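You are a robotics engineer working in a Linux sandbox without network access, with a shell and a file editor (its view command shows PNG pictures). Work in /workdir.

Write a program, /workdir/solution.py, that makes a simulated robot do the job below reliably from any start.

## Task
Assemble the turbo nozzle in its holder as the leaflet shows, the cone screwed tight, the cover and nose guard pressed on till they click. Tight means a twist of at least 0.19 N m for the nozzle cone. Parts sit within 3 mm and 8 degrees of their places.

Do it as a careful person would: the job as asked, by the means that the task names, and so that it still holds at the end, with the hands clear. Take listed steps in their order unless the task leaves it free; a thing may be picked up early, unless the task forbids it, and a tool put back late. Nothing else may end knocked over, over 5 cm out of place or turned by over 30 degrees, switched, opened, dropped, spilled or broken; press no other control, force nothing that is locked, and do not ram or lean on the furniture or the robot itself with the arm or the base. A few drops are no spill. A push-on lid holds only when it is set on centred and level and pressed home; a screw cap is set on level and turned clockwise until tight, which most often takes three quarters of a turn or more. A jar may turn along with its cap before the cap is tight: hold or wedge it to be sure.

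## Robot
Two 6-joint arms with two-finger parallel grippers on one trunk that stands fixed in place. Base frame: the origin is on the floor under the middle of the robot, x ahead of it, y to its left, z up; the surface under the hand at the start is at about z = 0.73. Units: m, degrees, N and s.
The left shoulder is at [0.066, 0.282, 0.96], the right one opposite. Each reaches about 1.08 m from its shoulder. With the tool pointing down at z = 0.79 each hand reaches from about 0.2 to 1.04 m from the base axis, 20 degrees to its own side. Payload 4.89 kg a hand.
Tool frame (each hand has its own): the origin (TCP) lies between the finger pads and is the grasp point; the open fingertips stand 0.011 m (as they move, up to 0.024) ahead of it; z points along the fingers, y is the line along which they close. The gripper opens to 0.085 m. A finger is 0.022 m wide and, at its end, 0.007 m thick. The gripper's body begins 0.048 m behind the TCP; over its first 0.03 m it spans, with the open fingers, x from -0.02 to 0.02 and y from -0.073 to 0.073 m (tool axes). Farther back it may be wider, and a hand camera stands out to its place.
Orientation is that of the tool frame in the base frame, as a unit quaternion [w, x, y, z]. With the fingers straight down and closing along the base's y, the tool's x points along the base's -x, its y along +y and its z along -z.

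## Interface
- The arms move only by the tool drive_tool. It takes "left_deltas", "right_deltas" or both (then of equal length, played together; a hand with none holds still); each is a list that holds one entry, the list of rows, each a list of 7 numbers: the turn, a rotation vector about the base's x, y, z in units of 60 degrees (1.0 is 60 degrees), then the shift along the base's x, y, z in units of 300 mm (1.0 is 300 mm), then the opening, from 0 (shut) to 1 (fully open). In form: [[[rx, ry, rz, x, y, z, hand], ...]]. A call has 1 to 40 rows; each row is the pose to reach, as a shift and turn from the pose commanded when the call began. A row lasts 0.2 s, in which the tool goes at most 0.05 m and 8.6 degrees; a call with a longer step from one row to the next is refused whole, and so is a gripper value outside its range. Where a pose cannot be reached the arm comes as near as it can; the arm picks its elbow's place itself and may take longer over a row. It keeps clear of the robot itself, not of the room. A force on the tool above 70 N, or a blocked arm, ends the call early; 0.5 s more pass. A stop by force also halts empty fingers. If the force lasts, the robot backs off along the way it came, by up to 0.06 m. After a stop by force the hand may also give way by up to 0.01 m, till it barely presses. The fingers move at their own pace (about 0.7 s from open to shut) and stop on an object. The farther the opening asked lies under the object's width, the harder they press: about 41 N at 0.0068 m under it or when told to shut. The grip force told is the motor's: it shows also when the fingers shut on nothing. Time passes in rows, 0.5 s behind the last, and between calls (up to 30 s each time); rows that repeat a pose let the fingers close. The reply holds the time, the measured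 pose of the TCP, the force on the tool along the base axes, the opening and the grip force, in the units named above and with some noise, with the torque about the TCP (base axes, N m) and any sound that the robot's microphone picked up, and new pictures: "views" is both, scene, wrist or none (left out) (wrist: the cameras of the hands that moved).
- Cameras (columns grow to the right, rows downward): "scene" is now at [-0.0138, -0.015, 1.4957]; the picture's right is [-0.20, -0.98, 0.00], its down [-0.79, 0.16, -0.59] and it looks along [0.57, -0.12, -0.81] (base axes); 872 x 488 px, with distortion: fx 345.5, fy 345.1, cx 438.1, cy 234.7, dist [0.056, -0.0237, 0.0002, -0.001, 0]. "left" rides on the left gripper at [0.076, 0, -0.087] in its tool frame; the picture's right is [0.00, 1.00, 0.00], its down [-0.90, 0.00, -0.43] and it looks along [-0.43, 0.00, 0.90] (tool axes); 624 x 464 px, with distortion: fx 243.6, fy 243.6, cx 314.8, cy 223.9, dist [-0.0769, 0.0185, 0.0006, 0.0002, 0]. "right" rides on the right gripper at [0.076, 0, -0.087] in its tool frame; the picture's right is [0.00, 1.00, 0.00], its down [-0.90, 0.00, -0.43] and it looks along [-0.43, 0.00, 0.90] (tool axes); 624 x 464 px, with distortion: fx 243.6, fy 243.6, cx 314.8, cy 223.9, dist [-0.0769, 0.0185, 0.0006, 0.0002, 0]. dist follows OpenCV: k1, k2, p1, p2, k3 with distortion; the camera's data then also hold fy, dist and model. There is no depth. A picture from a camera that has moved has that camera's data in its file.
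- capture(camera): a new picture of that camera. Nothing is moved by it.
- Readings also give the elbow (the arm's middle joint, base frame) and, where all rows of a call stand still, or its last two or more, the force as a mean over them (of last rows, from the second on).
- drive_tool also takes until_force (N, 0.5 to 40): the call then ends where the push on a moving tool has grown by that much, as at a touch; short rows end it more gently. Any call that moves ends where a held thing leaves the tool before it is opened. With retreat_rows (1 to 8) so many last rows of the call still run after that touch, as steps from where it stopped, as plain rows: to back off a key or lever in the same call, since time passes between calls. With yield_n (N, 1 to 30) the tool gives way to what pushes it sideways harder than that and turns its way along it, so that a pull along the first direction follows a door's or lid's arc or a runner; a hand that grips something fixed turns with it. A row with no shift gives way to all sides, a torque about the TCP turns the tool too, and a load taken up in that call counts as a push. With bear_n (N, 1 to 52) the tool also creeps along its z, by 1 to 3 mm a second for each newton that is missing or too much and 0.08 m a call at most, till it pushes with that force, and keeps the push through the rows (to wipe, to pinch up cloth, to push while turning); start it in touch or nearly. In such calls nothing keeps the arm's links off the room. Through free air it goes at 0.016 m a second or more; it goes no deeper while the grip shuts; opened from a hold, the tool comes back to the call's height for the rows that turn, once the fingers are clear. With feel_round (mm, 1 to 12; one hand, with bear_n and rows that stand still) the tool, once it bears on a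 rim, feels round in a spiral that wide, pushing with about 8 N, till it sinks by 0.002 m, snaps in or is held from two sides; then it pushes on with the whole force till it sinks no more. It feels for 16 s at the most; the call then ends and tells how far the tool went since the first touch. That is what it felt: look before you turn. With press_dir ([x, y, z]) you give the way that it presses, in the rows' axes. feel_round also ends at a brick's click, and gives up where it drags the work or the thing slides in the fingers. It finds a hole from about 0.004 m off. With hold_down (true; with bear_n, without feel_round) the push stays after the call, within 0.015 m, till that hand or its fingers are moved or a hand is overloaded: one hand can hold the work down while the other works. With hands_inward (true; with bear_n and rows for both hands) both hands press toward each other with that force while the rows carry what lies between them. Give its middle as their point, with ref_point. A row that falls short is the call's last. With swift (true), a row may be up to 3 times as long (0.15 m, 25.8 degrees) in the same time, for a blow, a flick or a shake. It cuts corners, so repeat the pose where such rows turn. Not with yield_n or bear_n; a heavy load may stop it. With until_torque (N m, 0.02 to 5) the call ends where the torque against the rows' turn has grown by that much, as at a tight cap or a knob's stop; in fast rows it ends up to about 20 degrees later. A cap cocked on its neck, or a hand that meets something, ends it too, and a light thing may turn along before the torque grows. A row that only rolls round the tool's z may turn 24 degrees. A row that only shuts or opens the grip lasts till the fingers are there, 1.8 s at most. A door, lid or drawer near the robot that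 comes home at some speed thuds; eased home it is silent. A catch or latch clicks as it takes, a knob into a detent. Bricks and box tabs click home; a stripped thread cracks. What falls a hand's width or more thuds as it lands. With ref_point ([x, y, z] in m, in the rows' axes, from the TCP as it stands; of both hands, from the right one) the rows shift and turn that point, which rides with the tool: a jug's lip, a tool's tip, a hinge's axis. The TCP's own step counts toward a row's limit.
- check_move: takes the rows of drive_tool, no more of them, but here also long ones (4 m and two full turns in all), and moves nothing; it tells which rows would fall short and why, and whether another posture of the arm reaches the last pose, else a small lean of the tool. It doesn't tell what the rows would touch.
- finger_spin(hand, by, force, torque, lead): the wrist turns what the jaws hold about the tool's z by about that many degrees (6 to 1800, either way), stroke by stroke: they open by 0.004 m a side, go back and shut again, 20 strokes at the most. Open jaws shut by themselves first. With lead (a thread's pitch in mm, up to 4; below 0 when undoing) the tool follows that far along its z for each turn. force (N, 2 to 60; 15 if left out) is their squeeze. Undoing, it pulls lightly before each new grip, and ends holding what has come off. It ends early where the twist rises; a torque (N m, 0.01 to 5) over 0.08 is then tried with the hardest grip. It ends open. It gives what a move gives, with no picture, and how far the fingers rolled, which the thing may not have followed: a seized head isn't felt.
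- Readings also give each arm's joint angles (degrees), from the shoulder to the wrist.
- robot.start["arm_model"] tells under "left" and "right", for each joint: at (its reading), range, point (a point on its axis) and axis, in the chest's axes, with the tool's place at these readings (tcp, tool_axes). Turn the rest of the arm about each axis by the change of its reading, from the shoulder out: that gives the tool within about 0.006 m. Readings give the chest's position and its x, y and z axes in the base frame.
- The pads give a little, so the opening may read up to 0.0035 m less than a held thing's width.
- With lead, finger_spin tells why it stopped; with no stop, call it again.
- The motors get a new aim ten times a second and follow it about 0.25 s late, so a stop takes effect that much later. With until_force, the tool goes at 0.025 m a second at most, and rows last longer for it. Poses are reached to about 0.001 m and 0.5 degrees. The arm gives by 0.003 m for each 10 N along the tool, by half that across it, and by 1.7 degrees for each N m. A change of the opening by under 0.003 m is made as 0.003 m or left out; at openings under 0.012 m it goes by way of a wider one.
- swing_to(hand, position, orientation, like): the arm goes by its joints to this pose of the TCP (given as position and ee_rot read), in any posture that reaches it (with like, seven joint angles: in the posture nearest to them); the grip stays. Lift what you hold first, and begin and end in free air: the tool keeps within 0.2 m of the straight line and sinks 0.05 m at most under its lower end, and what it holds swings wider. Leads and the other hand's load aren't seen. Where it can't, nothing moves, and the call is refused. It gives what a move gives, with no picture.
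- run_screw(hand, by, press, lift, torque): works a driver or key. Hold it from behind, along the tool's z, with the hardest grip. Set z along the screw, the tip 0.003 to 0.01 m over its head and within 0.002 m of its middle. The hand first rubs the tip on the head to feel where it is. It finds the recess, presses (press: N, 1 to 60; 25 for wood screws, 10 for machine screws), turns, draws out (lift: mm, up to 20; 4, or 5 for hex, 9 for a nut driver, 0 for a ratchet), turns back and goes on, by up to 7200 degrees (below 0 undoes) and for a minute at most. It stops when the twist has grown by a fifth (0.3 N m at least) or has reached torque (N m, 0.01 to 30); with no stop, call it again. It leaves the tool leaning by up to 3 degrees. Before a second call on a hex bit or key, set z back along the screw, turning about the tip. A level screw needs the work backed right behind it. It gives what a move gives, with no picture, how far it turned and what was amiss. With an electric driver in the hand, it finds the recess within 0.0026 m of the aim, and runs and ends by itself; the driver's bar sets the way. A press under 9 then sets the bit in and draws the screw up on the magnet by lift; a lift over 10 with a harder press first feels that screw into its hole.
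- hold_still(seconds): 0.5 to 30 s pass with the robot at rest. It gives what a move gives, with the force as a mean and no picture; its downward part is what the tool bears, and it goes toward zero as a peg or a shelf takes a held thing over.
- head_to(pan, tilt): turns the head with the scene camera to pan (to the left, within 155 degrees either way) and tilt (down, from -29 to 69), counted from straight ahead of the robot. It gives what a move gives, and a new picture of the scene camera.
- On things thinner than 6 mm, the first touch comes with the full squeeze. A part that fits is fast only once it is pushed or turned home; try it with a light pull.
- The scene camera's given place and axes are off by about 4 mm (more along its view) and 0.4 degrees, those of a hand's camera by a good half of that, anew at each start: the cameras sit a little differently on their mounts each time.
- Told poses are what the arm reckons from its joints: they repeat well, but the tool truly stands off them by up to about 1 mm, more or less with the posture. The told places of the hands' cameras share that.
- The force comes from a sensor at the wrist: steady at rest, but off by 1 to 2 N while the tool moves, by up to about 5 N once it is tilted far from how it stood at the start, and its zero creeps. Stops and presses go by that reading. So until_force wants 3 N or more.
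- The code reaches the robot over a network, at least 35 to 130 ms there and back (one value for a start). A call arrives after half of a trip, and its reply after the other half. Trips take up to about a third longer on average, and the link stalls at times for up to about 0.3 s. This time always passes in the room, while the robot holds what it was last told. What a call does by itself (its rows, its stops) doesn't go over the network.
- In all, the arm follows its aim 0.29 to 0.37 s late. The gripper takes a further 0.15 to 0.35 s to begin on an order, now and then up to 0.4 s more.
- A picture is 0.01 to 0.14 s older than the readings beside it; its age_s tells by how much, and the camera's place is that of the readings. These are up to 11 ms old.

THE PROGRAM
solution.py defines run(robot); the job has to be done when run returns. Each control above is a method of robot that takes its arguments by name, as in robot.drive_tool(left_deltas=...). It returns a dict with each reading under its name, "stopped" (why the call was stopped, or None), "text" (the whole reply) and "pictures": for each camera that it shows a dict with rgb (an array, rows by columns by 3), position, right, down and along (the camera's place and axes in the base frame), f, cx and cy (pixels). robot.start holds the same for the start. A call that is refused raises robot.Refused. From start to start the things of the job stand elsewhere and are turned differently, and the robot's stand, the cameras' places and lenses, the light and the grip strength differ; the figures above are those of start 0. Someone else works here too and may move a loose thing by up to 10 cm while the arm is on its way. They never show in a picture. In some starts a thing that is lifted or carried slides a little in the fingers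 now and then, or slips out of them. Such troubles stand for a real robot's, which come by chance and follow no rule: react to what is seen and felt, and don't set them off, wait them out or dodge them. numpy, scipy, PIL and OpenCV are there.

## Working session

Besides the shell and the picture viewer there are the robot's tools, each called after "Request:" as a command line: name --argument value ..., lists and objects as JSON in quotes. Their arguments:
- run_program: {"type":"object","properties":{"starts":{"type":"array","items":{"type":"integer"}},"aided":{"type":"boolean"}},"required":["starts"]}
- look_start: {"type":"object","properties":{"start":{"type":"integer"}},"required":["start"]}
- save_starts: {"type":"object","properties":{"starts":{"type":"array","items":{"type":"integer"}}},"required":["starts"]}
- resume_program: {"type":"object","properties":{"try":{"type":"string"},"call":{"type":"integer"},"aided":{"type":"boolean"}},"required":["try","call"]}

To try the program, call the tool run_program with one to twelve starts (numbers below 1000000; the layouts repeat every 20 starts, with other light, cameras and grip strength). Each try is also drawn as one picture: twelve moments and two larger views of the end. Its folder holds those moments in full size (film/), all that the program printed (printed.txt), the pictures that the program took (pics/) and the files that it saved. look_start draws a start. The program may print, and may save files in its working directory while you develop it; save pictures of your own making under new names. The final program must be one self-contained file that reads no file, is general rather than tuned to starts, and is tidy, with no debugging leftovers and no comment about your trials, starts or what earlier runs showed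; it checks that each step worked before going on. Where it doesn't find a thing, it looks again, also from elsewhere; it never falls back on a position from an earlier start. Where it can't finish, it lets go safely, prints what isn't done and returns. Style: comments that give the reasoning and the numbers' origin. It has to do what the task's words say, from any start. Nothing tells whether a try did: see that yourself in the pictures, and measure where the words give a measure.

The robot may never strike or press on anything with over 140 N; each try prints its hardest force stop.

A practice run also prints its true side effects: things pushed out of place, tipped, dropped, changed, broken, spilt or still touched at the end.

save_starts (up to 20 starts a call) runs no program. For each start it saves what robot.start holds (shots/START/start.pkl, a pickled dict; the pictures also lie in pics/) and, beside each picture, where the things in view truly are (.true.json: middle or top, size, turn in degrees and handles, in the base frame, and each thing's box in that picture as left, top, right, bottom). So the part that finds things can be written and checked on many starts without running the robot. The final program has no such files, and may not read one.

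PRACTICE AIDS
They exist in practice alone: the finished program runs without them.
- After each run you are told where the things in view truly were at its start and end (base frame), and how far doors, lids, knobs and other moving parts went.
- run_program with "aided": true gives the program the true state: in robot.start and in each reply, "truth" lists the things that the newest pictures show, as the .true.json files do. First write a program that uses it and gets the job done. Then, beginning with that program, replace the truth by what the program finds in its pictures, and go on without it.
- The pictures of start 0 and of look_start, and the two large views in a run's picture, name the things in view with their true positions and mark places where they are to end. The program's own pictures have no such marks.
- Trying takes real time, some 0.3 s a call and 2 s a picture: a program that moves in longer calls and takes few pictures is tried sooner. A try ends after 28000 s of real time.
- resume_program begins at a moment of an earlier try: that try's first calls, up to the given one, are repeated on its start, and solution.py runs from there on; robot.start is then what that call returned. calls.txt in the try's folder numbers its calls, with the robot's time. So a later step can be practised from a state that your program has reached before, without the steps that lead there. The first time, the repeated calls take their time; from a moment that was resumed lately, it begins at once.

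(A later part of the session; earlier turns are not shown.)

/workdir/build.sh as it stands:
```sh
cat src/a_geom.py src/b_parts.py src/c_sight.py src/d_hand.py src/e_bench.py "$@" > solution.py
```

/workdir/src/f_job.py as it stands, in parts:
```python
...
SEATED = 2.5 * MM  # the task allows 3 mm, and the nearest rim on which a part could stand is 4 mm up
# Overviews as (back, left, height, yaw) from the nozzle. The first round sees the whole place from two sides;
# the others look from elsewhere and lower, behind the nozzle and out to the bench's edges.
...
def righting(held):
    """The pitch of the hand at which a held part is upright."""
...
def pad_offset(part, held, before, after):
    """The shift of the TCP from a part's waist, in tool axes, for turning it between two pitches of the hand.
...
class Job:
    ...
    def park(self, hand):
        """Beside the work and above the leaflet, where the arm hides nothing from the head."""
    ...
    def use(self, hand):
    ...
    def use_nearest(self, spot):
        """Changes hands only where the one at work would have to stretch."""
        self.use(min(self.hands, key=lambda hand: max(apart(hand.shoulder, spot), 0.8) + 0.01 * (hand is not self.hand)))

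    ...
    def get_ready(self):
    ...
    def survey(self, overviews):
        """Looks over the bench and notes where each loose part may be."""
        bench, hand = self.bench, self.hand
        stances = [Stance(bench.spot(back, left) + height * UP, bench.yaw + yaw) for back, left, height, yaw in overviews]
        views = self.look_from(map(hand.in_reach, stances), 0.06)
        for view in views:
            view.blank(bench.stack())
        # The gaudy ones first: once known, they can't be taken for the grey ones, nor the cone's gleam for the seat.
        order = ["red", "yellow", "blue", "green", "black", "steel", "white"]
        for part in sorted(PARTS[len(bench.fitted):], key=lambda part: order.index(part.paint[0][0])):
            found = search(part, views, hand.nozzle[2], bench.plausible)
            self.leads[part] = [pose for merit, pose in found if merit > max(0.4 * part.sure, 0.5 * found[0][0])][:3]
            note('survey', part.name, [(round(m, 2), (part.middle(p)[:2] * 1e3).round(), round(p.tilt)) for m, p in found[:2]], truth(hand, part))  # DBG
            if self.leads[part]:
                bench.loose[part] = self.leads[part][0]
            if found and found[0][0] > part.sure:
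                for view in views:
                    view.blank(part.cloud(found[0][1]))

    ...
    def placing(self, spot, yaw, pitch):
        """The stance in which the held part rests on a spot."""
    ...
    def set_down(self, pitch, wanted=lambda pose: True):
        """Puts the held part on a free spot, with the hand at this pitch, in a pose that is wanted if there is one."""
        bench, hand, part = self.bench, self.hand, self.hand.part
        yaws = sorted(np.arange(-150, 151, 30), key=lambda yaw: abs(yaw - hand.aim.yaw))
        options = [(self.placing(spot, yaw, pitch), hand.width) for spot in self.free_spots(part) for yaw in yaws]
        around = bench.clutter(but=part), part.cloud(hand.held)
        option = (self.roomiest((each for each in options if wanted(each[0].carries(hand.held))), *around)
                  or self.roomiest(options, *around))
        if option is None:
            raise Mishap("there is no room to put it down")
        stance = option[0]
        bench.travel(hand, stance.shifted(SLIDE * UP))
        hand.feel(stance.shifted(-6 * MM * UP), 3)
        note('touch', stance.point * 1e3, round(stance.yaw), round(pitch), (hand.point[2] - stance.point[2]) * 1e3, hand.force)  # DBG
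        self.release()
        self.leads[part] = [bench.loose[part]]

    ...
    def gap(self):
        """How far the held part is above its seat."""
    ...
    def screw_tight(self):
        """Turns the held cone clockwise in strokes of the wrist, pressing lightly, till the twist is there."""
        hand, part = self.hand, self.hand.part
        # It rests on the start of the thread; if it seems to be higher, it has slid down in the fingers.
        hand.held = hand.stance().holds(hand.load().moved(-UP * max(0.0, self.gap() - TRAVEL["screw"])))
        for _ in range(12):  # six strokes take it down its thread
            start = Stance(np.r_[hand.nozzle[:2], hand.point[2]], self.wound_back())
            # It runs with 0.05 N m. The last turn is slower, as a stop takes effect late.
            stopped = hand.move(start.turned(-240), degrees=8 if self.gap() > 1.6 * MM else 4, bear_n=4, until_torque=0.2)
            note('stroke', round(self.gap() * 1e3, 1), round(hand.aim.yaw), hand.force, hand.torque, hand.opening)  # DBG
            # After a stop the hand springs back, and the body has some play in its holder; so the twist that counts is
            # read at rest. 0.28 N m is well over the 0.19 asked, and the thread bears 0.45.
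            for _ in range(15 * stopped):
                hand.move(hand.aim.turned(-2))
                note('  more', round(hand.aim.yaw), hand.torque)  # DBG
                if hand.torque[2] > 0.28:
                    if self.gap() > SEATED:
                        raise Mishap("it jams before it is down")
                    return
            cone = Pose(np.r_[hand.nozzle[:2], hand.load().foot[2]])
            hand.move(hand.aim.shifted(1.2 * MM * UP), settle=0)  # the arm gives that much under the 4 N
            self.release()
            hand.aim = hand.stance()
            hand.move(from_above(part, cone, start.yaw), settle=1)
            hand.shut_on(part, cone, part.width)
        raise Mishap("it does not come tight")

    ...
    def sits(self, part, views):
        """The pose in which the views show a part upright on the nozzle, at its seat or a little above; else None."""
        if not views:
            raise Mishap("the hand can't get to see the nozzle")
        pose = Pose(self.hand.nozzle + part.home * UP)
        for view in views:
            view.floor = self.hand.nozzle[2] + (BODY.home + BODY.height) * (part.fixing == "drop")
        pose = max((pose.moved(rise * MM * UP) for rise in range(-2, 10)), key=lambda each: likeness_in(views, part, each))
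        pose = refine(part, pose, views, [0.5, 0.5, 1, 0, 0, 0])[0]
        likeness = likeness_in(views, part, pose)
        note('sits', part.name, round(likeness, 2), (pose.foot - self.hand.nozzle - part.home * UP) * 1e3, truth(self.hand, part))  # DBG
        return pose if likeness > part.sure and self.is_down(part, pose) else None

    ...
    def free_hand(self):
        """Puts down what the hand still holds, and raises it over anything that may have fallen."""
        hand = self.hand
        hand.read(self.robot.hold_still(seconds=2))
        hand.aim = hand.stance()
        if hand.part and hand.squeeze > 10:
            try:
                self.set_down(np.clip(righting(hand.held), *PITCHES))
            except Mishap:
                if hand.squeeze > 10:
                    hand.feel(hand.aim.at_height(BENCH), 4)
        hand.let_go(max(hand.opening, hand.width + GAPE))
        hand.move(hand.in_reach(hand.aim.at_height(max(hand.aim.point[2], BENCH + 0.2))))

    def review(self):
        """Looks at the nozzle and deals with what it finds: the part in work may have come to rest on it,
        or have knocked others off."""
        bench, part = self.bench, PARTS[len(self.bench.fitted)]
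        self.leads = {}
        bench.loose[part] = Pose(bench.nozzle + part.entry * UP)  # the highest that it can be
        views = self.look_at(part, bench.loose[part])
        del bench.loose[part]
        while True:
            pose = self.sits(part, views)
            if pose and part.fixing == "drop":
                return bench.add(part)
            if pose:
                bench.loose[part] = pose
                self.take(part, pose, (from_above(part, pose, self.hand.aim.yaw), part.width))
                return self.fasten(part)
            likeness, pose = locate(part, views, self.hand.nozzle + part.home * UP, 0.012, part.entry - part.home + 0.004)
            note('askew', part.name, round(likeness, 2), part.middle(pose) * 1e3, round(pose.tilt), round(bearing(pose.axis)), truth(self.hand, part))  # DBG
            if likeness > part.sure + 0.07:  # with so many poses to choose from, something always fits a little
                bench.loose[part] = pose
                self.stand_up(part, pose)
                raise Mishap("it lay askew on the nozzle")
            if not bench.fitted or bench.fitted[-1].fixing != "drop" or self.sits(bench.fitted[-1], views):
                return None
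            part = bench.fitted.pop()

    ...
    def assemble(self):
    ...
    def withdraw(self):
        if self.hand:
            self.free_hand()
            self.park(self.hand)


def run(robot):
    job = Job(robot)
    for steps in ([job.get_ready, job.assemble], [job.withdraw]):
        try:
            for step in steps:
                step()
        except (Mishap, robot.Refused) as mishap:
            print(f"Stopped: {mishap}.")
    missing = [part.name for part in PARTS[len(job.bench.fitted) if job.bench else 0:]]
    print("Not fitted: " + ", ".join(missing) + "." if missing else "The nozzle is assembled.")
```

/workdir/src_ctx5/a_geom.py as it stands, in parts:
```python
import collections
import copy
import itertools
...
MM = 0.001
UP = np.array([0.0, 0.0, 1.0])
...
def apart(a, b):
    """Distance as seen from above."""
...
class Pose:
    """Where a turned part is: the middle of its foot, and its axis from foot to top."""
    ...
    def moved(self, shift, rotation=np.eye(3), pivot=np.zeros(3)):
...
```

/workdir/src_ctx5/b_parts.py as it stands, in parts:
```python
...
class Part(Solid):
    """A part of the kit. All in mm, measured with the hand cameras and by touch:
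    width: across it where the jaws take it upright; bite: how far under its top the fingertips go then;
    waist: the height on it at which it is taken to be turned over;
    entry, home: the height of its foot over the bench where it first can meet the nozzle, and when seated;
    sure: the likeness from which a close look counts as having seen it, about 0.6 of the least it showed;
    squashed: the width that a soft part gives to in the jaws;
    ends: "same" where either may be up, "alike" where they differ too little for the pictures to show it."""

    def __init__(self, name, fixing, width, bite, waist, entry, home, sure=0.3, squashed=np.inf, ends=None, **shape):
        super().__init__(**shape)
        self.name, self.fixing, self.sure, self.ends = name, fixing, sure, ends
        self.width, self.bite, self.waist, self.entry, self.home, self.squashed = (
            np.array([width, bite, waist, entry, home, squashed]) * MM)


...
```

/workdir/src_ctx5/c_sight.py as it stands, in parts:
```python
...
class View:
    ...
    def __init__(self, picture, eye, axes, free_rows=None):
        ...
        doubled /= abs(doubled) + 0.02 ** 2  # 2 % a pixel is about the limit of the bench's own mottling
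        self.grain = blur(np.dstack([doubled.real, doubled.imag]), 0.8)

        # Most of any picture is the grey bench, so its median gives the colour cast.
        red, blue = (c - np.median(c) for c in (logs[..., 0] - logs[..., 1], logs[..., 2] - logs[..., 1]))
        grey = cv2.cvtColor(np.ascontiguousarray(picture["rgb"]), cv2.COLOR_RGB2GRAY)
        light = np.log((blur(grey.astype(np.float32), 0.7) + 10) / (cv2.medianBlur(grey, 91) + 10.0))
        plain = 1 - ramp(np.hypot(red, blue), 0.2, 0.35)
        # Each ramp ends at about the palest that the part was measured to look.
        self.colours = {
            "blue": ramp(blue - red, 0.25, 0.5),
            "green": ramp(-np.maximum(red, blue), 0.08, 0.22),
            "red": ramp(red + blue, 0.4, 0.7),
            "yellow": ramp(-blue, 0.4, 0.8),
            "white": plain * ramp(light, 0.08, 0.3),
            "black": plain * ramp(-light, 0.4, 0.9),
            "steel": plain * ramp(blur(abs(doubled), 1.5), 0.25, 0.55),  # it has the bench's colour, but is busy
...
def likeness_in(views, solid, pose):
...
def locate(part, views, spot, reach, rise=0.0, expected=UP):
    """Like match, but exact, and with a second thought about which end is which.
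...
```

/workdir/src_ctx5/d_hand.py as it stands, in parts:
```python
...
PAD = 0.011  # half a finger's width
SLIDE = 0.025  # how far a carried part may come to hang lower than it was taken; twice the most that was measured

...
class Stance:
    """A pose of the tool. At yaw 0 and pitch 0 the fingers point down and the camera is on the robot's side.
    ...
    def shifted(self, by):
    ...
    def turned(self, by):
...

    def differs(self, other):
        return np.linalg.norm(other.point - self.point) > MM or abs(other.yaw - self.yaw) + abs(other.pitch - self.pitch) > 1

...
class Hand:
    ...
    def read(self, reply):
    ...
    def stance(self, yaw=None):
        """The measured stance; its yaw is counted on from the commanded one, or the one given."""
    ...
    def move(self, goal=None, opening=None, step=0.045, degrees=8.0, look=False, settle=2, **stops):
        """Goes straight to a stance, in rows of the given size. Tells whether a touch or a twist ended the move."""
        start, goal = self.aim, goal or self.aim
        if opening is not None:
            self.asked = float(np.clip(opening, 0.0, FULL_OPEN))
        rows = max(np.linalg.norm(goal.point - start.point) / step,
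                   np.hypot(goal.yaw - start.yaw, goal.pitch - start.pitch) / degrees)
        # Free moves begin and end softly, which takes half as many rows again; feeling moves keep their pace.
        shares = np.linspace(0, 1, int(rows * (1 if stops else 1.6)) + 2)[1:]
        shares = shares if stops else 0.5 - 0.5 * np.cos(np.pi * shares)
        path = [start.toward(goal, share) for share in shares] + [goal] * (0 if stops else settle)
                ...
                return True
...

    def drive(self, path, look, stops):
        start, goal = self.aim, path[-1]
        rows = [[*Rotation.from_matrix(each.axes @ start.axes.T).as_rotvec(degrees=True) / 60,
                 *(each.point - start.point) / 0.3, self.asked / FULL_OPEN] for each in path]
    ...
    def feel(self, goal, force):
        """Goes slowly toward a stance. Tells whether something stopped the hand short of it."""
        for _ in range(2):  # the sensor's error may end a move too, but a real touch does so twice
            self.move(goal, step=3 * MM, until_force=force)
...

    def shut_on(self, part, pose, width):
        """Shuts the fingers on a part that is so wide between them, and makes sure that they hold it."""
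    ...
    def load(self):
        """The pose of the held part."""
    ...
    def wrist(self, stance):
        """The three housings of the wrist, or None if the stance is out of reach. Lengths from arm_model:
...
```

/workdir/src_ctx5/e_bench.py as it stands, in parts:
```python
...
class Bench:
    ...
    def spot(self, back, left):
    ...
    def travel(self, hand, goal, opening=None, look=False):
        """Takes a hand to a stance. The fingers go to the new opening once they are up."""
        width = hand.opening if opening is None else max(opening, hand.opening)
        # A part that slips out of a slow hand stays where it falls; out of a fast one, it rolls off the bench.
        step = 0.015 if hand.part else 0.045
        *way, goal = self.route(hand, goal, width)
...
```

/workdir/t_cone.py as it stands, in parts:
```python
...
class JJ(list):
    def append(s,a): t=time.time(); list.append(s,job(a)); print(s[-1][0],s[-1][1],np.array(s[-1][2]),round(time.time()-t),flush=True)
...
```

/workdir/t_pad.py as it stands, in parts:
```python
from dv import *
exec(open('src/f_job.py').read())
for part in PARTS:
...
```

Request:
run_program --starts '[98,78,58]' --aided true

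```text
start 98: the program ran to its end; ended at 738 s after 261 calls; force stops 0; side effects: none; picture: runs/043_start98/film.png
truly, at the start (base frame, m): gauze filter middle [0.709, -0.163, 0.742], turned 156.0 degrees; swirl insert middle [0.669, 0.088, 0.741], turned -54.0 degrees; rotor middle [0.52, -0.15, 0.748], turned 46.0 degrees; ceramic seat middle [0.628, 0.017, 0.734], turned 90.0 degrees; nozzle cone middle [0.598, -0.086, 0.749], turned -80.0 degrees; nozzle cover middle [0.515, -0.001, 0.752], turned 53.0 degrees; nose guard middle [0.663, -0.24, 0.736], turned 135.0 degrees; nozzle inlet body middle [0.655, -0.07, 0.751], turned -90.0 degrees; yellow tray middle [0.655, 0.26, 0.741], turned -90.0 degrees; leaflet middle [0.857, -0.11, 0.863], turned -92.0 degrees
truly, at the end (base frame, m): gauze filter middle [0.655, -0.07, 0.764], turned 153.0 degrees; swirl insert middle [0.655, -0.07, 0.775], turned -56.0 degrees; ceramic seat middle [0.656, -0.07, 0.815], turned 88.0 degrees; nozzle cone middle [0.655, -0.07, 0.793], turned 88.0 degrees; nozzle cover middle [0.655, -0.07, 0.804], turned -127.0 degrees; nose guard middle [0.655, -0.07, 0.836], turned 135.0 degrees; new piston middle [0.595, 0.535, 0.752], turned -90.0 degrees
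The nozzle is assembled.

start 78: the program ran to its end; ended at 760 s after 270 calls; force stops 0; side effects: none; picture: runs/043_start78/film.png
truly, at the start (base frame, m): gauze filter middle [0.709, -0.163, 0.742], turned 156.0 degrees; swirl insert middle [0.669, 0.088, 0.741], turned -54.0 degrees; rotor middle [0.52, -0.15, 0.748], turned 46.0 degrees; ceramic seat middle [0.628, 0.017, 0.734], turned 90.0 degrees; nozzle cone middle [0.598, -0.086, 0.749], turned -80.0 degrees; nozzle cover middle [0.515, -0.001, 0.752], turned 53.0 degrees; nose guard middle [0.663, -0.24, 0.736], turned 135.0 degrees; nozzle inlet body middle [0.655, -0.07, 0.751], turned -90.0 degrees; yellow tray middle [0.655, 0.26, 0.741], turned -90.0 degrees; leaflet middle [0.857, -0.11, 0.863], turned -92.0 degrees
truly, at the end (base frame, m): gauze filter middle [0.655, -0.069, 0.764], turned 154.0 degrees; swirl insert middle [0.655, -0.069, 0.775], turned -57.0 degrees; ceramic seat middle [0.655, -0.069, 0.815], turned 88.0 degrees; nozzle cone middle [0.655, -0.07, 0.793], turned 89.0 degrees; nozzle cover middle [0.655, -0.07, 0.804], turned -128.0 degrees; nose guard middle [0.655, -0.07, 0.836], turned 135.0 degrees; new piston middle [0.595, 0.535, 0.752], turned -90.0 degrees
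The nozzle is assembled.

start 58: the program ran to its end; ended at 709 s after 260 calls; force stops 0; side effects: none; picture: runs/043_start58/film.png
truly, at the start (base frame, m): gauze filter middle [0.709, -0.163, 0.742], turned 156.0 degrees; swirl insert middle [0.669, 0.088, 0.741], turned -54.0 degrees; rotor middle [0.52, -0.15, 0.748], turned 46.0 degrees; ceramic seat middle [0.628, 0.017, 0.734], turned 90.0 degrees; nozzle cone middle [0.598, -0.086, 0.749], turned -80.0 degrees; nozzle cover middle [0.515, -0.001, 0.752], turned 53.0 degrees; nose guard middle [0.663, -0.24, 0.736], turned 135.0 degrees; yellow tray middle [0.655, 0.26, 0.741], turned -90.0 degrees; nozzle inlet body middle [0.655, -0.07, 0.751], turned -90.0 degrees
truly, at the end (base frame, m): gauze filter middle [0.655, -0.07, 0.764], turned 153.0 degrees; swirl insert middle [0.655, -0.07, 0.775], turned -56.0 degrees; ceramic seat middle [0.655, -0.07, 0.815], turned 88.0 degrees; nozzle cone middle [0.655, -0.07, 0.793], turned 89.0 degrees; nozzle cover middle [0.655, -0.07, 0.804], turned -128.0 degrees; nose guard middle [0.655, -0.07, 0.836], turned 135.0 degrees; new piston middle [0.595, 0.535, 0.752], turned -90.0 degrees
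The nozzle is assembled.
```

```bash
cd /workdir && python3 sm.py 043; for s in 98 78 58; do echo == $s; grep -A14 -m1 "seen nozzle cone" runs/043_start$s/notes.txt | cut -c1-170; done; python3 ck.py 043
```

```text
== runs/043_start58 [255]
   [108] propped 0.31 [597.08 -87.07 750.5 ] tilt 98 -81
== runs/043_start78 [265]
   [108] propped 0.33 [598.2  -85.93 750.62] tilt 102 -80
   [127] seen nozzle cone 0.08 [ 552.33 -106.11  750.42] tilt 102 78 dz 0.1 T(544 -97 749 t102 y-74)
== runs/043_start98 [256]
   [107] propped 0.35 [598.57 -85.98 749.88] tilt 101 -80
== 98
[107] seen nozzle cone 0.35 [598.68 -85.99 749.59] tilt 102 -80 dz 0 T(598 -86 749 t102 y-80)
[107] propped 0.35 [598.57 -85.98 749.88] tilt 101 -80
[107] turning None
[114] shut nozzle cone 0.0421 25.9 [-0.8 -1.3  0.2]
[121] touch [543.71 -85.64 769.72] -90 -20 0.1825 [-1.  -2.1 -1.2]
[126] seen nozzle cone 0.37 [ 547.13 -115.97  749.76] tilt 102 -92 dz 0.2 T(547 -116 749 t102 y-51)
[126] turning (88, -40, 62)
[131] shut nozzle cone 0.0416 25.2 [1.5 2.8 0.5]
[138] touch [ 548.35 -124.    751.47] -60 62 -0.3664 [2.1 3.7 2.7]
[143] seen nozzle cone 0.29 [ 543.81 -115.7   763.17] tilt 0 0 dz 0.1 T(543 -116 764 t0 y-69)
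[147] shut nozzle cone 0.0416 24.1 [ 0.3 -0.9  0.5]
[150] slid nozzle cone 0 0.53 0.53 0.0416 T(655 -70 877 t0 y82) off[-0.  1. -0.] dt-0
[153] bears 5.6 [0. 0. 0.] [ 0.19 -0.02] [ 0.1 -0.9 -1.5]
[154] stroke 4.6 -90 [-1.  -3.6  3.4] [0.06 0.02 0.05] 0.0416
[159] shut nozzle cone 0.0416 29.4 [ 0.3 -0.9  0.6]
== 78
[108] seen nozzle cone 0.33 [598.23 -85.89 750.55] tilt 102 -80 dz 0.2 T(598 -86 749 t102 y-80)
[108] propped 0.33 [598.2  -85.93 750.62] tilt 102 -80
[108] turning None
[115] shut nozzle cone 0.042 21.3 [-1.2 -2.4 -0.9]
[122] touch [543.46 -85.37 770.54] -90 -20 23.06 [-1.3 -2.5 -3.2]
[127] seen nozzle cone 0.08 [ 552.33 -106.11  750.42] tilt 102 78 dz 0.1 T(544 -97 749 t102 y-74)
[131] survey nozzle cover [(0.66, array([514.,  -2.]), 102)] T(515 -1 752 t102 y53)
[131] survey nose guard [(0.65, array([ 663., -238.]), 0), (0.23, array([661., -99.]), 90)] T(663 -240 736 t0 y135)
[131] survey nozzle cone [(0.33, array([543., -98.]), 102), (0.21, array([ 654., -103.]), 102)] T(544 -97 749 t102 y-74)
[133] seen nozzle cone 0.33 [544.48 -97.6  750.51] tilt 102 -91 dz 0.2 T(544 -97 749 t102 y-74)
[133] turning (89, -40, 62)
[138] shut nozzle cone 0.0416 20.9 [3.5 1.6 3.5]
[145] touch [ 548.24 -124.05  751.42] -60 62 -0.7158 [8.  2.4 5.7]
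[150] seen nozzle cone 0.25 [ 542.18 -114.82  764.59] tilt 0 0 dz 0.7 T(542 -115 764 t0 y-64)
[154] shut nozzle cone 0.042 20.0 [-0.7 -1.5  0. ]
== 58
[108] seen nozzle cone 0.34 [597.27 -86.33 750.05] tilt 102 -80 dz 0.4 T(598 -86 749 t102 y-80)
[108] propped 0.31 [597.08 -87.07 750.5 ] tilt 98 -81
[108] turning None
[115] shut nozzle cone 0.042 33.1 [-1.   0.9  0.2]
[122] touch [542.59 -85.83 770.67] -90 -20 -1.37 [-0.9  1.2 -2.7]
[127] seen nozzle cone 0.38 [ 545.8  -116.73  749.82] tilt 102 -92 dz 0.2 T(547 -116 749 t102 y-52)
[127] turning (88, -40, 62)
[132] shut nozzle cone 0.0416 32.2 [-0.4 -0.4  0.9]
[139] touch [ 547.24 -124.1   751.66] -60 62 0.1403 [-0.3 -2.   1.1]
[144] seen nozzle cone 0.27 [ 542.06 -115.54  763.26] tilt 0 0 dz 0.1 T(543 -115 764 t0 y-70)
[148] shut nozzle cone 0.0416 30.3 [ 0.3  0.1 -0.3]
[151] slid nozzle cone 0 0.48 0.48 0.0416 T(655 -70 877 t0 y82) off[ 1. -1. -0.] dt-0
[154] bears 5.7 [0. 0. 0.] [ 0.06 -0.3 ] [-0.3  0.1 -2.9]
[155] stroke 4.9 -89 [-1.2 -0.6  2.6] [-0.04 -0.11  0.05] 0.0416
[160] shut nozzle cone 0.0416 29.9 [-0.3 -0.4 -0.1]
043_start58  filter[260] 0/764/t0 insert[260] 0/775/t0 rotor[260] 0/799/t0 seat[260] 0/815/t0 cone[260] 0/793/t0 cover[260] 0/804/t0 guard[260] 0/836/t0
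043_start78  filter[270] 1/764/t0 insert[270] 1/775/t0 rotor[270] 1/799/t0 seat[270] 1/815/t0 cone[270] 0/793/t0 cover[270] 0/804/t0 guard[270] 0/836/t0
043_start98  filter[261] 0/764/t0 insert[261] 0/775/t0 rotor[261] 1/799/t0 seat[261] 1/815/t0 cone[261] 0/793/t0 cover[261] 0/804/t0 guard[261] 0/836/t0
```

```bash
cd /workdir && python3 lg.py 043_start78 115 124; grep -h "touch" runs/04[1-3]*/notes.txt | awk '{print}' | sed 's/\[[0-9]*\] touch \[[^]]*\]//' | awk '{print $2,$3}' | sort -k2 -n | awk '{printf "%s:%s  ",$1,$2}'
```

```text
115 drive_tool right 1 [ 0.   0.   0.   0.   0.   0.  32.8] {} t 336.6 [592.7 -56.  770.7] op 0.042 21.3 F [-1.2, -2.4, -0.9] Tz 0.05  
116 drive_tool right 6 [ 0.   0.   0.   0.   0.  50.  32.8] {} t 338.7 [592.8 -56.5 820.3] op 0.042 20.4 F [-1.2, -2.3, -4.6] Tz 0.04  
117 drive_tool right 5 [19.7  3.6  0.   0.   0.   0.  32.8] {} t 340.4 [593.3 -56.  820.6] op 0.042 20.8 F [-0.4, -0.7, -3.1] Tz 0.0  
118 drive_tool right 7 [  0.    0.  -10.3 -49.4 -29.1   0.   32.8] {} t 342.5 [543.6 -85.1 820.7] op 0.042 20.9 F [0.1, -0.2, -2.9] Tz 0.01  
119 drive_tool right 5 [-20.   -0.    0.    0.    0.    0.   32.8] {} t 344.2 [543.1 -85.4 820.7] op 0.042 21.4 F [-0.9, -2.5, -3.7] Tz 0.02  
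120 drive_tool right 5 [  0.    0.    0.    0.    0.  -25.2  32.8] {} t 345.9 [543.4 -85.6 795.6] op 0.042 20.7 F [-1.4, -2.2, -3.8] Tz 0.05  
121 drive_tool right 11 [  0.    0.    0.    0.    0.  -31.   32.8] {'until_force': 3} t 347.0 [543.3 -85.5 794.5] op 0.042 20.6 F [-1.5, -2.0, -3.2] Tz 0.05 stopped in row 3 (right hand): the force on the tool changed by as much as was asked; the commanded pose now lies on the row's line, as far along as the tool got 
122 drive_tool right 10 [  0.2   0.   -0.1   0.2   0.1 -30.   32.8] {'until_force': 3} t 348.1 [543.4 -85.3 793.6] op 0.042 21.3 F [-1.3, -2.5, -3.2] Tz 0.02 stopped in row 2 (right hand): the force on the tool changed by as much as was asked; the commanded pose now lies on the row's line, as far along as the tool got 
123 drive_tool right 1 [ 0.   0.   0.   0.   0.   0.  53.8] {} t 349.4 [543.5 -85.3 793.7] op 0.0536 0.1 F [-1.4, -2.3, -0.7] Tz 0.04  
124 drive_tool right 1 [ 0.   0.   0.   0.   0.  20.  53.8] {} t 350.4 [543.  -85.4 813.7] op 0.0536 0.0 F [-1.7, -1.8, -2.0] Tz 0.05  
62:-2.072  62:-2.03  -20:-1.37  62:-1.09  62:-1.052  62:-1.039  62:-0.877  62:-0.7158  62:-0.6654  62:-0.6275  62:-0.6127  62:-0.5937  62:-0.5607  62:-0.5336  62:-0.5318  62:-0.5257  62:-0.4584  62:-0.4554  0:-0.4233  62:-0.3994  62:-0.3693  62:-0.3664  0:-0.3484  62:-0.344  -45:-0.3056  62:-0.3056  62:-0.2874  -45:-0.2028  62:-0.1825  0:-0.1505  62:-0.1158  62:-0.06355  62:-0.0402  62:-0.03112  0:-0.002442  62:0.02978  62:0.06951  50:0.08252  62:0.08463  62:0.1403  -45:0.1606  62:0.1609  0:0.1673  -20:0.1825  62:0.2052  -45:0.2309  0:0.2769  62:0.2915  62:0.3353  62:0.3538  62:0.5239  -40:0.5284  0:0.7478  -45:0.7805  0:1.01  -45:1.263  62:1.271  0:1.3  0:1.6  0:1.792  -45:2.41  0:2.588  62:3.826  62:4.517  -20:23.06  
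```

```bash
cd /workdir && cat > t_feel.py <<'E'
import pickle,glob,numpy as np,sys
np.set_printoptions(precision=1,suppress=True,linewidth=200)
rows=[]
for f in sorted(glob.glob('runs/04[1-9]*/log.pkl')):
    log=pickle.load(open(f,'rb'))
    for i in range(2,len(log)):
        n,k,d=log[i]
        if 'until_force' in k and 'until_force' in log[i-1][1] and 'refused' not in d:
            h='left' if 'left_deltas' in k else 'right'
            z=[log[j][2][h+'_position'][2]*1e3 for j in (i-2,i-1,i)]
            F=[log[j][2][h+'_force'][2] for j in (i-2,i-1,i)]
            rows.append((z[1]-z[2],z[0]-z[1],k['until_force'],F[1]-F[0],F[2]-F[0],bool(d['stopped']),f[5:17],i))
    del log
pickle.dump(rows,open('feel.pkl','wb'))
rows.sort()
print(len(rows))
a=np.array([r[0] for r in rows]); print(np.histogram(a,[-5,-1,-.5,-.3,-.1,.1,.3,.5,.7,1,2,5,100]))
for r in rows:
    if r[0]>0.35 or r[0]<-0.6: print(np.array(r[:5]),r[5:])
E
python3 t_feel.py
```

```text
274
(array([  0,   0,   0,   8, 227,  28,   4,   0,   1,   0,   4,   2]), array([ -5. ,  -1. ,  -0.5,  -0.3,  -0.1,   0.1,   0.3,   0.5,   0.7,   1. ,   2. ,   5. , 100. ]))
[0.9 1.1 3.  0.6 0.6] (True, '043_start78/', 122)
[ 2.8 35.2  4.  -0.6  2.7] (False, '041_start86/', 69)
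[ 3.3 27.3  4.  -0.4  1.7] (True, '042_start99/', 223)
[ 3.8 34.2  4.  -0.2  0.5] (True, '041_start85/', 65)
[ 3.8 27.   4.  -0.6  0.2] (True, '041_start92/', 244)
[10.1 30.4  4.  -0.2  0.5] (True, '043_start78/', 51)
[10.3 30.2  4.  -0.2  0.9] (True, '042_start94/', 52)
```

```bash
cd /workdir && python3 - <<'E'
p='src/d_hand.py'; s=open(p).read()
old=s[s.index("        for _ in range(2):  # the sensor's"):s.index("    def shut_on")]
new='''        for _ in range(12):
            before = self.point
            self.move(goal, step=3 * MM, until_force=force)
            if np.linalg.norm(self.point - goal.point) < 1.7 * MM:
                return False
            # The sensor's error may end a move too, but not before the hand has gone a millimetre.
            if np.linalg.norm(self.point - before) < 0.6 * MM:
                break
        return True

'''
s=s.replace(old,new)
open(p,'w').write(s)
p='src/f_job.py'; s=open(p).read()
s=s.replace("hand.feel(stance.shifted(-6 * MM * UP), 3)","hand.feel(stance.shifted(-6 * MM * UP), 4)")
open(p,'w').write(s)
E
cat build.sh; awk 'length>120 && !/# DBG/ {print FILENAME":"FNR": "length": "$0}' src/*.py; python3 -m pyflakes --version; python3 -m pycodestyle --version; python3 -m flake8 --version
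```

```text
cat src/a_geom.py src/b_parts.py src/c_sight.py src/d_hand.py src/e_bench.py "$@" > solution.py
src/d_hand.py:39: 125:         return np.linalg.norm(other.point - self.point) > MM or abs(other.yaw - self.yaw) + abs(other.pitch - self.pitch) > 1
src/d_hand.py:182: 123:         pulls = (pull for pull in np.arange(0, 0.25, 0.01) if self.wrist(stance.shifted((pull - 0.005) * way)) is not None)
src/e_bench.py:100: 124:                 count = 2 + int(np.linalg.norm(b.point - a.point) / 0.015 + np.hypot(b.yaw - a.yaw, b.pitch - a.pitch) / 10)
src/f_job.py:74: 121:         self.use(min(self.hands, key=lambda hand: max(apart(hand.shoulder, spot), 0.8) + 0.01 * (hand is not self.hand)))
src/f_job.py:169: 122:         stances = [Stance(bench.spot(back, left) + height * UP, bench.yaw + yaw) for back, left, height, yaw in overviews]
src/f_job.py:257: 124:                 options.append((stance.shifted(stance.axes @ pad_offset(part, held, pitch, after)), 2 * part.radius, after))
src/f_job.py:380: 123:         self.bench.travel(hand, self.placing(hand.nozzle + (part.entry + SLIDE) * UP, yaw, righting(hand.held)), look=True)
src/f_job.py:404: 122:             stopped = hand.move(start.turned(-240), degrees=8 if self.gap() > 1.6 * MM else 4, bear_n=4, until_torque=0.2)
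src/f_job.py:467: 123:         pose = max((pose.moved(rise * MM * UP) for rise in range(-2, 10)), key=lambda each: likeness_in(views, part, each))
src/f_job.py:529: 122:             likeness, pose = locate(part, views, self.hand.nozzle + part.home * UP, 0.012, part.entry - part.home + 0.004)
python3.13: No module named pyflakes
python3.13: No module named pycodestyle
python3.13: No module named flake8
```

```bash
cd /workdir && python3 - <<'E'
def edit(p,pairs):
    s=open(p).read()
    for a,b in pairs:
        assert s.count(a)==1,(p,a,s.count(a))
        s=s.replace(a,b)
    open(p,'w').write(s)

edit('src/a_geom.py',[("import collections\n",'''"""Assembles the turbo nozzle in its holder: filter, swirl insert, rotor and seat are set in, the cone is screwed
tight, and the cover and the nose guard are pressed on till they click.

Every part is a turned shape, so one method finds them all: the outline and colour that a part would show in some
pose are compared with the pictures. The head finds the holder, and each hand calibrates its camera on the inlet body
in it. Then each part in turn is looked at closely, stood up if it lies, taken from above and lowered by feel.
After a step that has not worked, the hand is freed, the nozzle is looked at, and the job goes on from what is there.

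Units are m, degrees, N and N m, in the base frame, unless a comment says otherwise.
"""
import collections
''')])

edit('src/b_parts.py',[("having seen it, about 0.6 of the least it showed;","having seen it, about half its likeness in plain view;")])
edit('src/c_sight.py',[("# Each ramp ends at about the palest that the part was measured to look.","# Each ramp ends at about the palest that the part's colour looks in a picture.")])

edit('src/d_hand.py',[
("SLIDE = 0.025  # how far a carried part may come to hang lower than it was taken; twice the most that was measured",
 "SLIDE = 0.025  # how far a carried part may slide down in the fingers; about the length of pad that holds it"),
("        return np.linalg.norm(other.point - self.point) > MM or abs(other.yaw - self.yaw) + abs(other.pitch - self.pitch) > 1\n",
 "        return max(self.way_to(other) / [MM, 1]) > 1\n"),
("    def differs(self, other):\n",
 '''    def way_to(self, other):
        """How far it is to another stance, in m and in degrees."""
        degrees = np.hypot(other.yaw - self.yaw, other.pitch - self.pitch)
        return np.array([np.linalg.norm(other.point - self.point), degrees])

    def differs(self, other):
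'''),
('''        rows = max(np.linalg.norm(goal.point - start.point) / step,
                   np.hypot(goal.yaw - start.yaw, goal.pitch - start.pitch) / degrees)
''','''        rows = max(start.way_to(goal) / [step, degrees])
'''),
('''        pulls = (pull for pull in np.arange(0, 0.25, 0.01) if self.wrist(stance.shifted((pull - 0.005) * way)) is not None)
        return stance.shifted(next(pulls, 0) * way)
''','''        for pull in np.arange(0, 0.25, 0.01):
            if self.wrist(stance.shifted((pull - 0.005) * way)) is not None:  # with 5 mm to spare
                return stance.shifted(pull * way)
        return stance
'''),
('''        """Goes straight to a stance, in rows of the given size. Tells whether a touch or a twist ended the move."""
''','''        """Goes straight to a stance, in rows of the given size (the robot takes up to 0.05 m and 8.6 degrees).
        Tells whether a touch or a twist ended the move."""
'''),
('''    def drive(self, path, look, stops):
''','''    def drive(self, path, look, stops):
        """One call of drive_tool, whose rows count in 60 degrees and 0.3 m from the pose last commanded."""
'''),
])

edit('src/e_bench.py',[
('''                count = 2 + int(np.linalg.norm(b.point - a.point) / 0.015 + np.hypot(b.yaw - a.yaw, b.pitch - a.pitch) / 10)
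                for share in np.linspace(0, 1, count):
''','''                for share in np.linspace(0, 1, 2 + int(sum(a.way_to(b) / [0.015, 10]))):
'''),
("        # A part that slips out of a slow hand stays where it falls; out of a fast one, it rolls off the bench.\n",
 "        # Parts are round and the bench's edge is near, so they are carried gently: 0.075 m a second.\n"),
])

edit('src/f_job.py',[
('''        self.use(min(self.hands, key=lambda hand: max(apart(hand.shoulder, spot), 0.8) + 0.01 * (hand is not self.hand)))
''','''        self.use(min(self.hands, key=lambda hand: (max(apart(hand.shoulder, spot), 0.8), hand is not self.hand)))
'''),
('''        """Changes hands only where the one at work would have to stretch."""
''','''        """Changes hands only where the one at work would have to stretch; up to 0.8 m, all stances are in reach."""
'''),
('''        stances = [Stance(bench.spot(back, left) + height * UP, bench.yaw + yaw) for back, left, height, yaw in overviews]
''','''        stances = [Stance(bench.spot(back, left) + up * UP, bench.yaw + yaw) for back, left, up, yaw in overviews]
'''),
("# Overviews as (back, left, height, yaw)","# Overviews as (back, left, up, yaw)"),
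('''                options.append((stance.shifted(stance.axes @ pad_offset(part, held, pitch, after)), 2 * part.radius, after))
''','''                stance = stance.shifted(stance.axes @ pad_offset(part, held, pitch, after))
                options.append((stance, 2 * part.radius, after))
'''),
('''        self.bench.travel(hand, self.placing(hand.nozzle + (part.entry + SLIDE) * UP, yaw, righting(hand.held)), look=True)
''','''        above = self.placing(hand.nozzle + (part.entry + SLIDE) * UP, yaw, righting(hand.held))
        self.bench.travel(hand, above, look=True)
'''),
('''            stopped = hand.move(start.turned(-240), degrees=8 if self.gap() > 1.6 * MM else 4, bear_n=4, until_torque=0.2)
''','''            pace = 8 if self.gap() > 1.6 * MM else 4
            stopped = hand.move(start.turned(-240), degrees=pace, bear_n=4, until_torque=0.2)
'''),
('''        pose = Pose(self.hand.nozzle + part.home * UP)
        for view in views:
''','''        for view in views:
'''),
('''        pose = max((pose.moved(rise * MM * UP) for rise in range(-2, 10)), key=lambda each: likeness_in(views, part, each))
''','''        poses = [Pose(self.hand.nozzle + (part.home + rise * MM) * UP) for rise in range(-2, 10)]
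        pose = max(poses, key=lambda each: likeness_in(views, part, each))
'''),
('''            likeness, pose = locate(part, views, self.hand.nozzle + part.home * UP, 0.012, part.entry - part.home + 0.004)
''','''            seat = self.hand.nozzle + part.home * UP
            likeness, pose = locate(part, views, seat, 0.012, part.entry - part.home + 0.004)
'''),
('''        hand.read(self.robot.hold_still(seconds=2))
''','''        hand.read(self.robot.hold_still(seconds=2))  # for fresh readings, with the arm and any fallen part at rest
'''),
('''        if self.hand:
            self.free_hand()
            self.park(self.hand)


def run(robot):
    job = Job(robot)
    for steps in ([job.get_ready, job.assemble], [job.withdraw]):
        try:
            for step in steps:
                step()
        except (Mishap, robot.Refused) as mishap:
            print(f"Stopped: {mishap}.")
''','''        try:
            if self.hand:
                self.free_hand()
                self.park(self.hand)
        except (Mishap, self.robot.Refused) as mishap:
            print(f"The hand is not parked: {mishap}.")


def run(robot):
    job = Job(robot)
    try:
        job.get_ready()
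        job.assemble()
    except (Mishap, robot.Refused) as mishap:
        print(f"Stopped: {mishap}.")
    job.withdraw()
'''),
])
E
cat > final.sh <<'E'
cat src/a_geom.py src/b_parts.py src/c_sight.py src/d_hand.py src/e_bench.py src/f_job.py | grep -v '# DBG$' | python3 -c "
import sys,re
s=sys.stdin.read()
s=re.sub(r'\n\n\n+(    +\S)',r'\n\n\1',s)
s=re.sub(r'\n+(# -{60,} )',r'\n\n\n\1',s)
open('solution.py','w').write(s)"
E
sh final.sh; awk 'length>120 {print FILENAME":"FNR": "length": "$0}' solution.py; wc solution.py; grep -n "note(\|truth\|DBG" solution.py
python3 - <<'E'
import ast,collections,re
src=open('/workdir/solution.py').read(); t=ast.parse(src)
names=collections.Counter()
for n in ast.walk(t):
    if isinstance(n,ast.Name) and isinstance(n.ctx,ast.Load): names[n.id]+=1
    if isinstance(n,ast.Attribute) and isinstance(n.ctx,ast.Load): names[n.attr]+=1
for n in ast.walk(t):
    if isinstance(n,(ast.FunctionDef,ast.ClassDef)) and not names[n.name]: print('unused def',n.name)
    if isinstance(n,ast.Attribute) and isinstance(n.ctx,ast.Store) and not names[n.attr]: print('unused attr',n.attr)
    if isinstance(n,ast.FunctionDef):
        loads={x.id for x in ast.walk(n) if isinstance(x,ast.Name) and isinstance(x.ctx,ast.Load)}
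        for x in ast.walk(n):
            if isinstance(x,ast.Name) and isinstance(x.ctx,ast.Store) and x.id not in loads and x.id!='_': print('unused local',n.name,x.id)
        for a in n.args.args:
            if a.arg not in loads: print('unused arg',n.name,a.arg)
for n in t.body:
    if isinstance(n,ast.Assign):
        for x in n.targets:
            if not names[x.id]: print('unused global',x.id)
    if isinstance(n,(ast.Import,ast.ImportFrom)):
        for a in n.names:
            if not names[a.asname or a.name]: print('unused import',a.name)
E
```

```text
 1373  9473 74416 solution.py
unused def run
```

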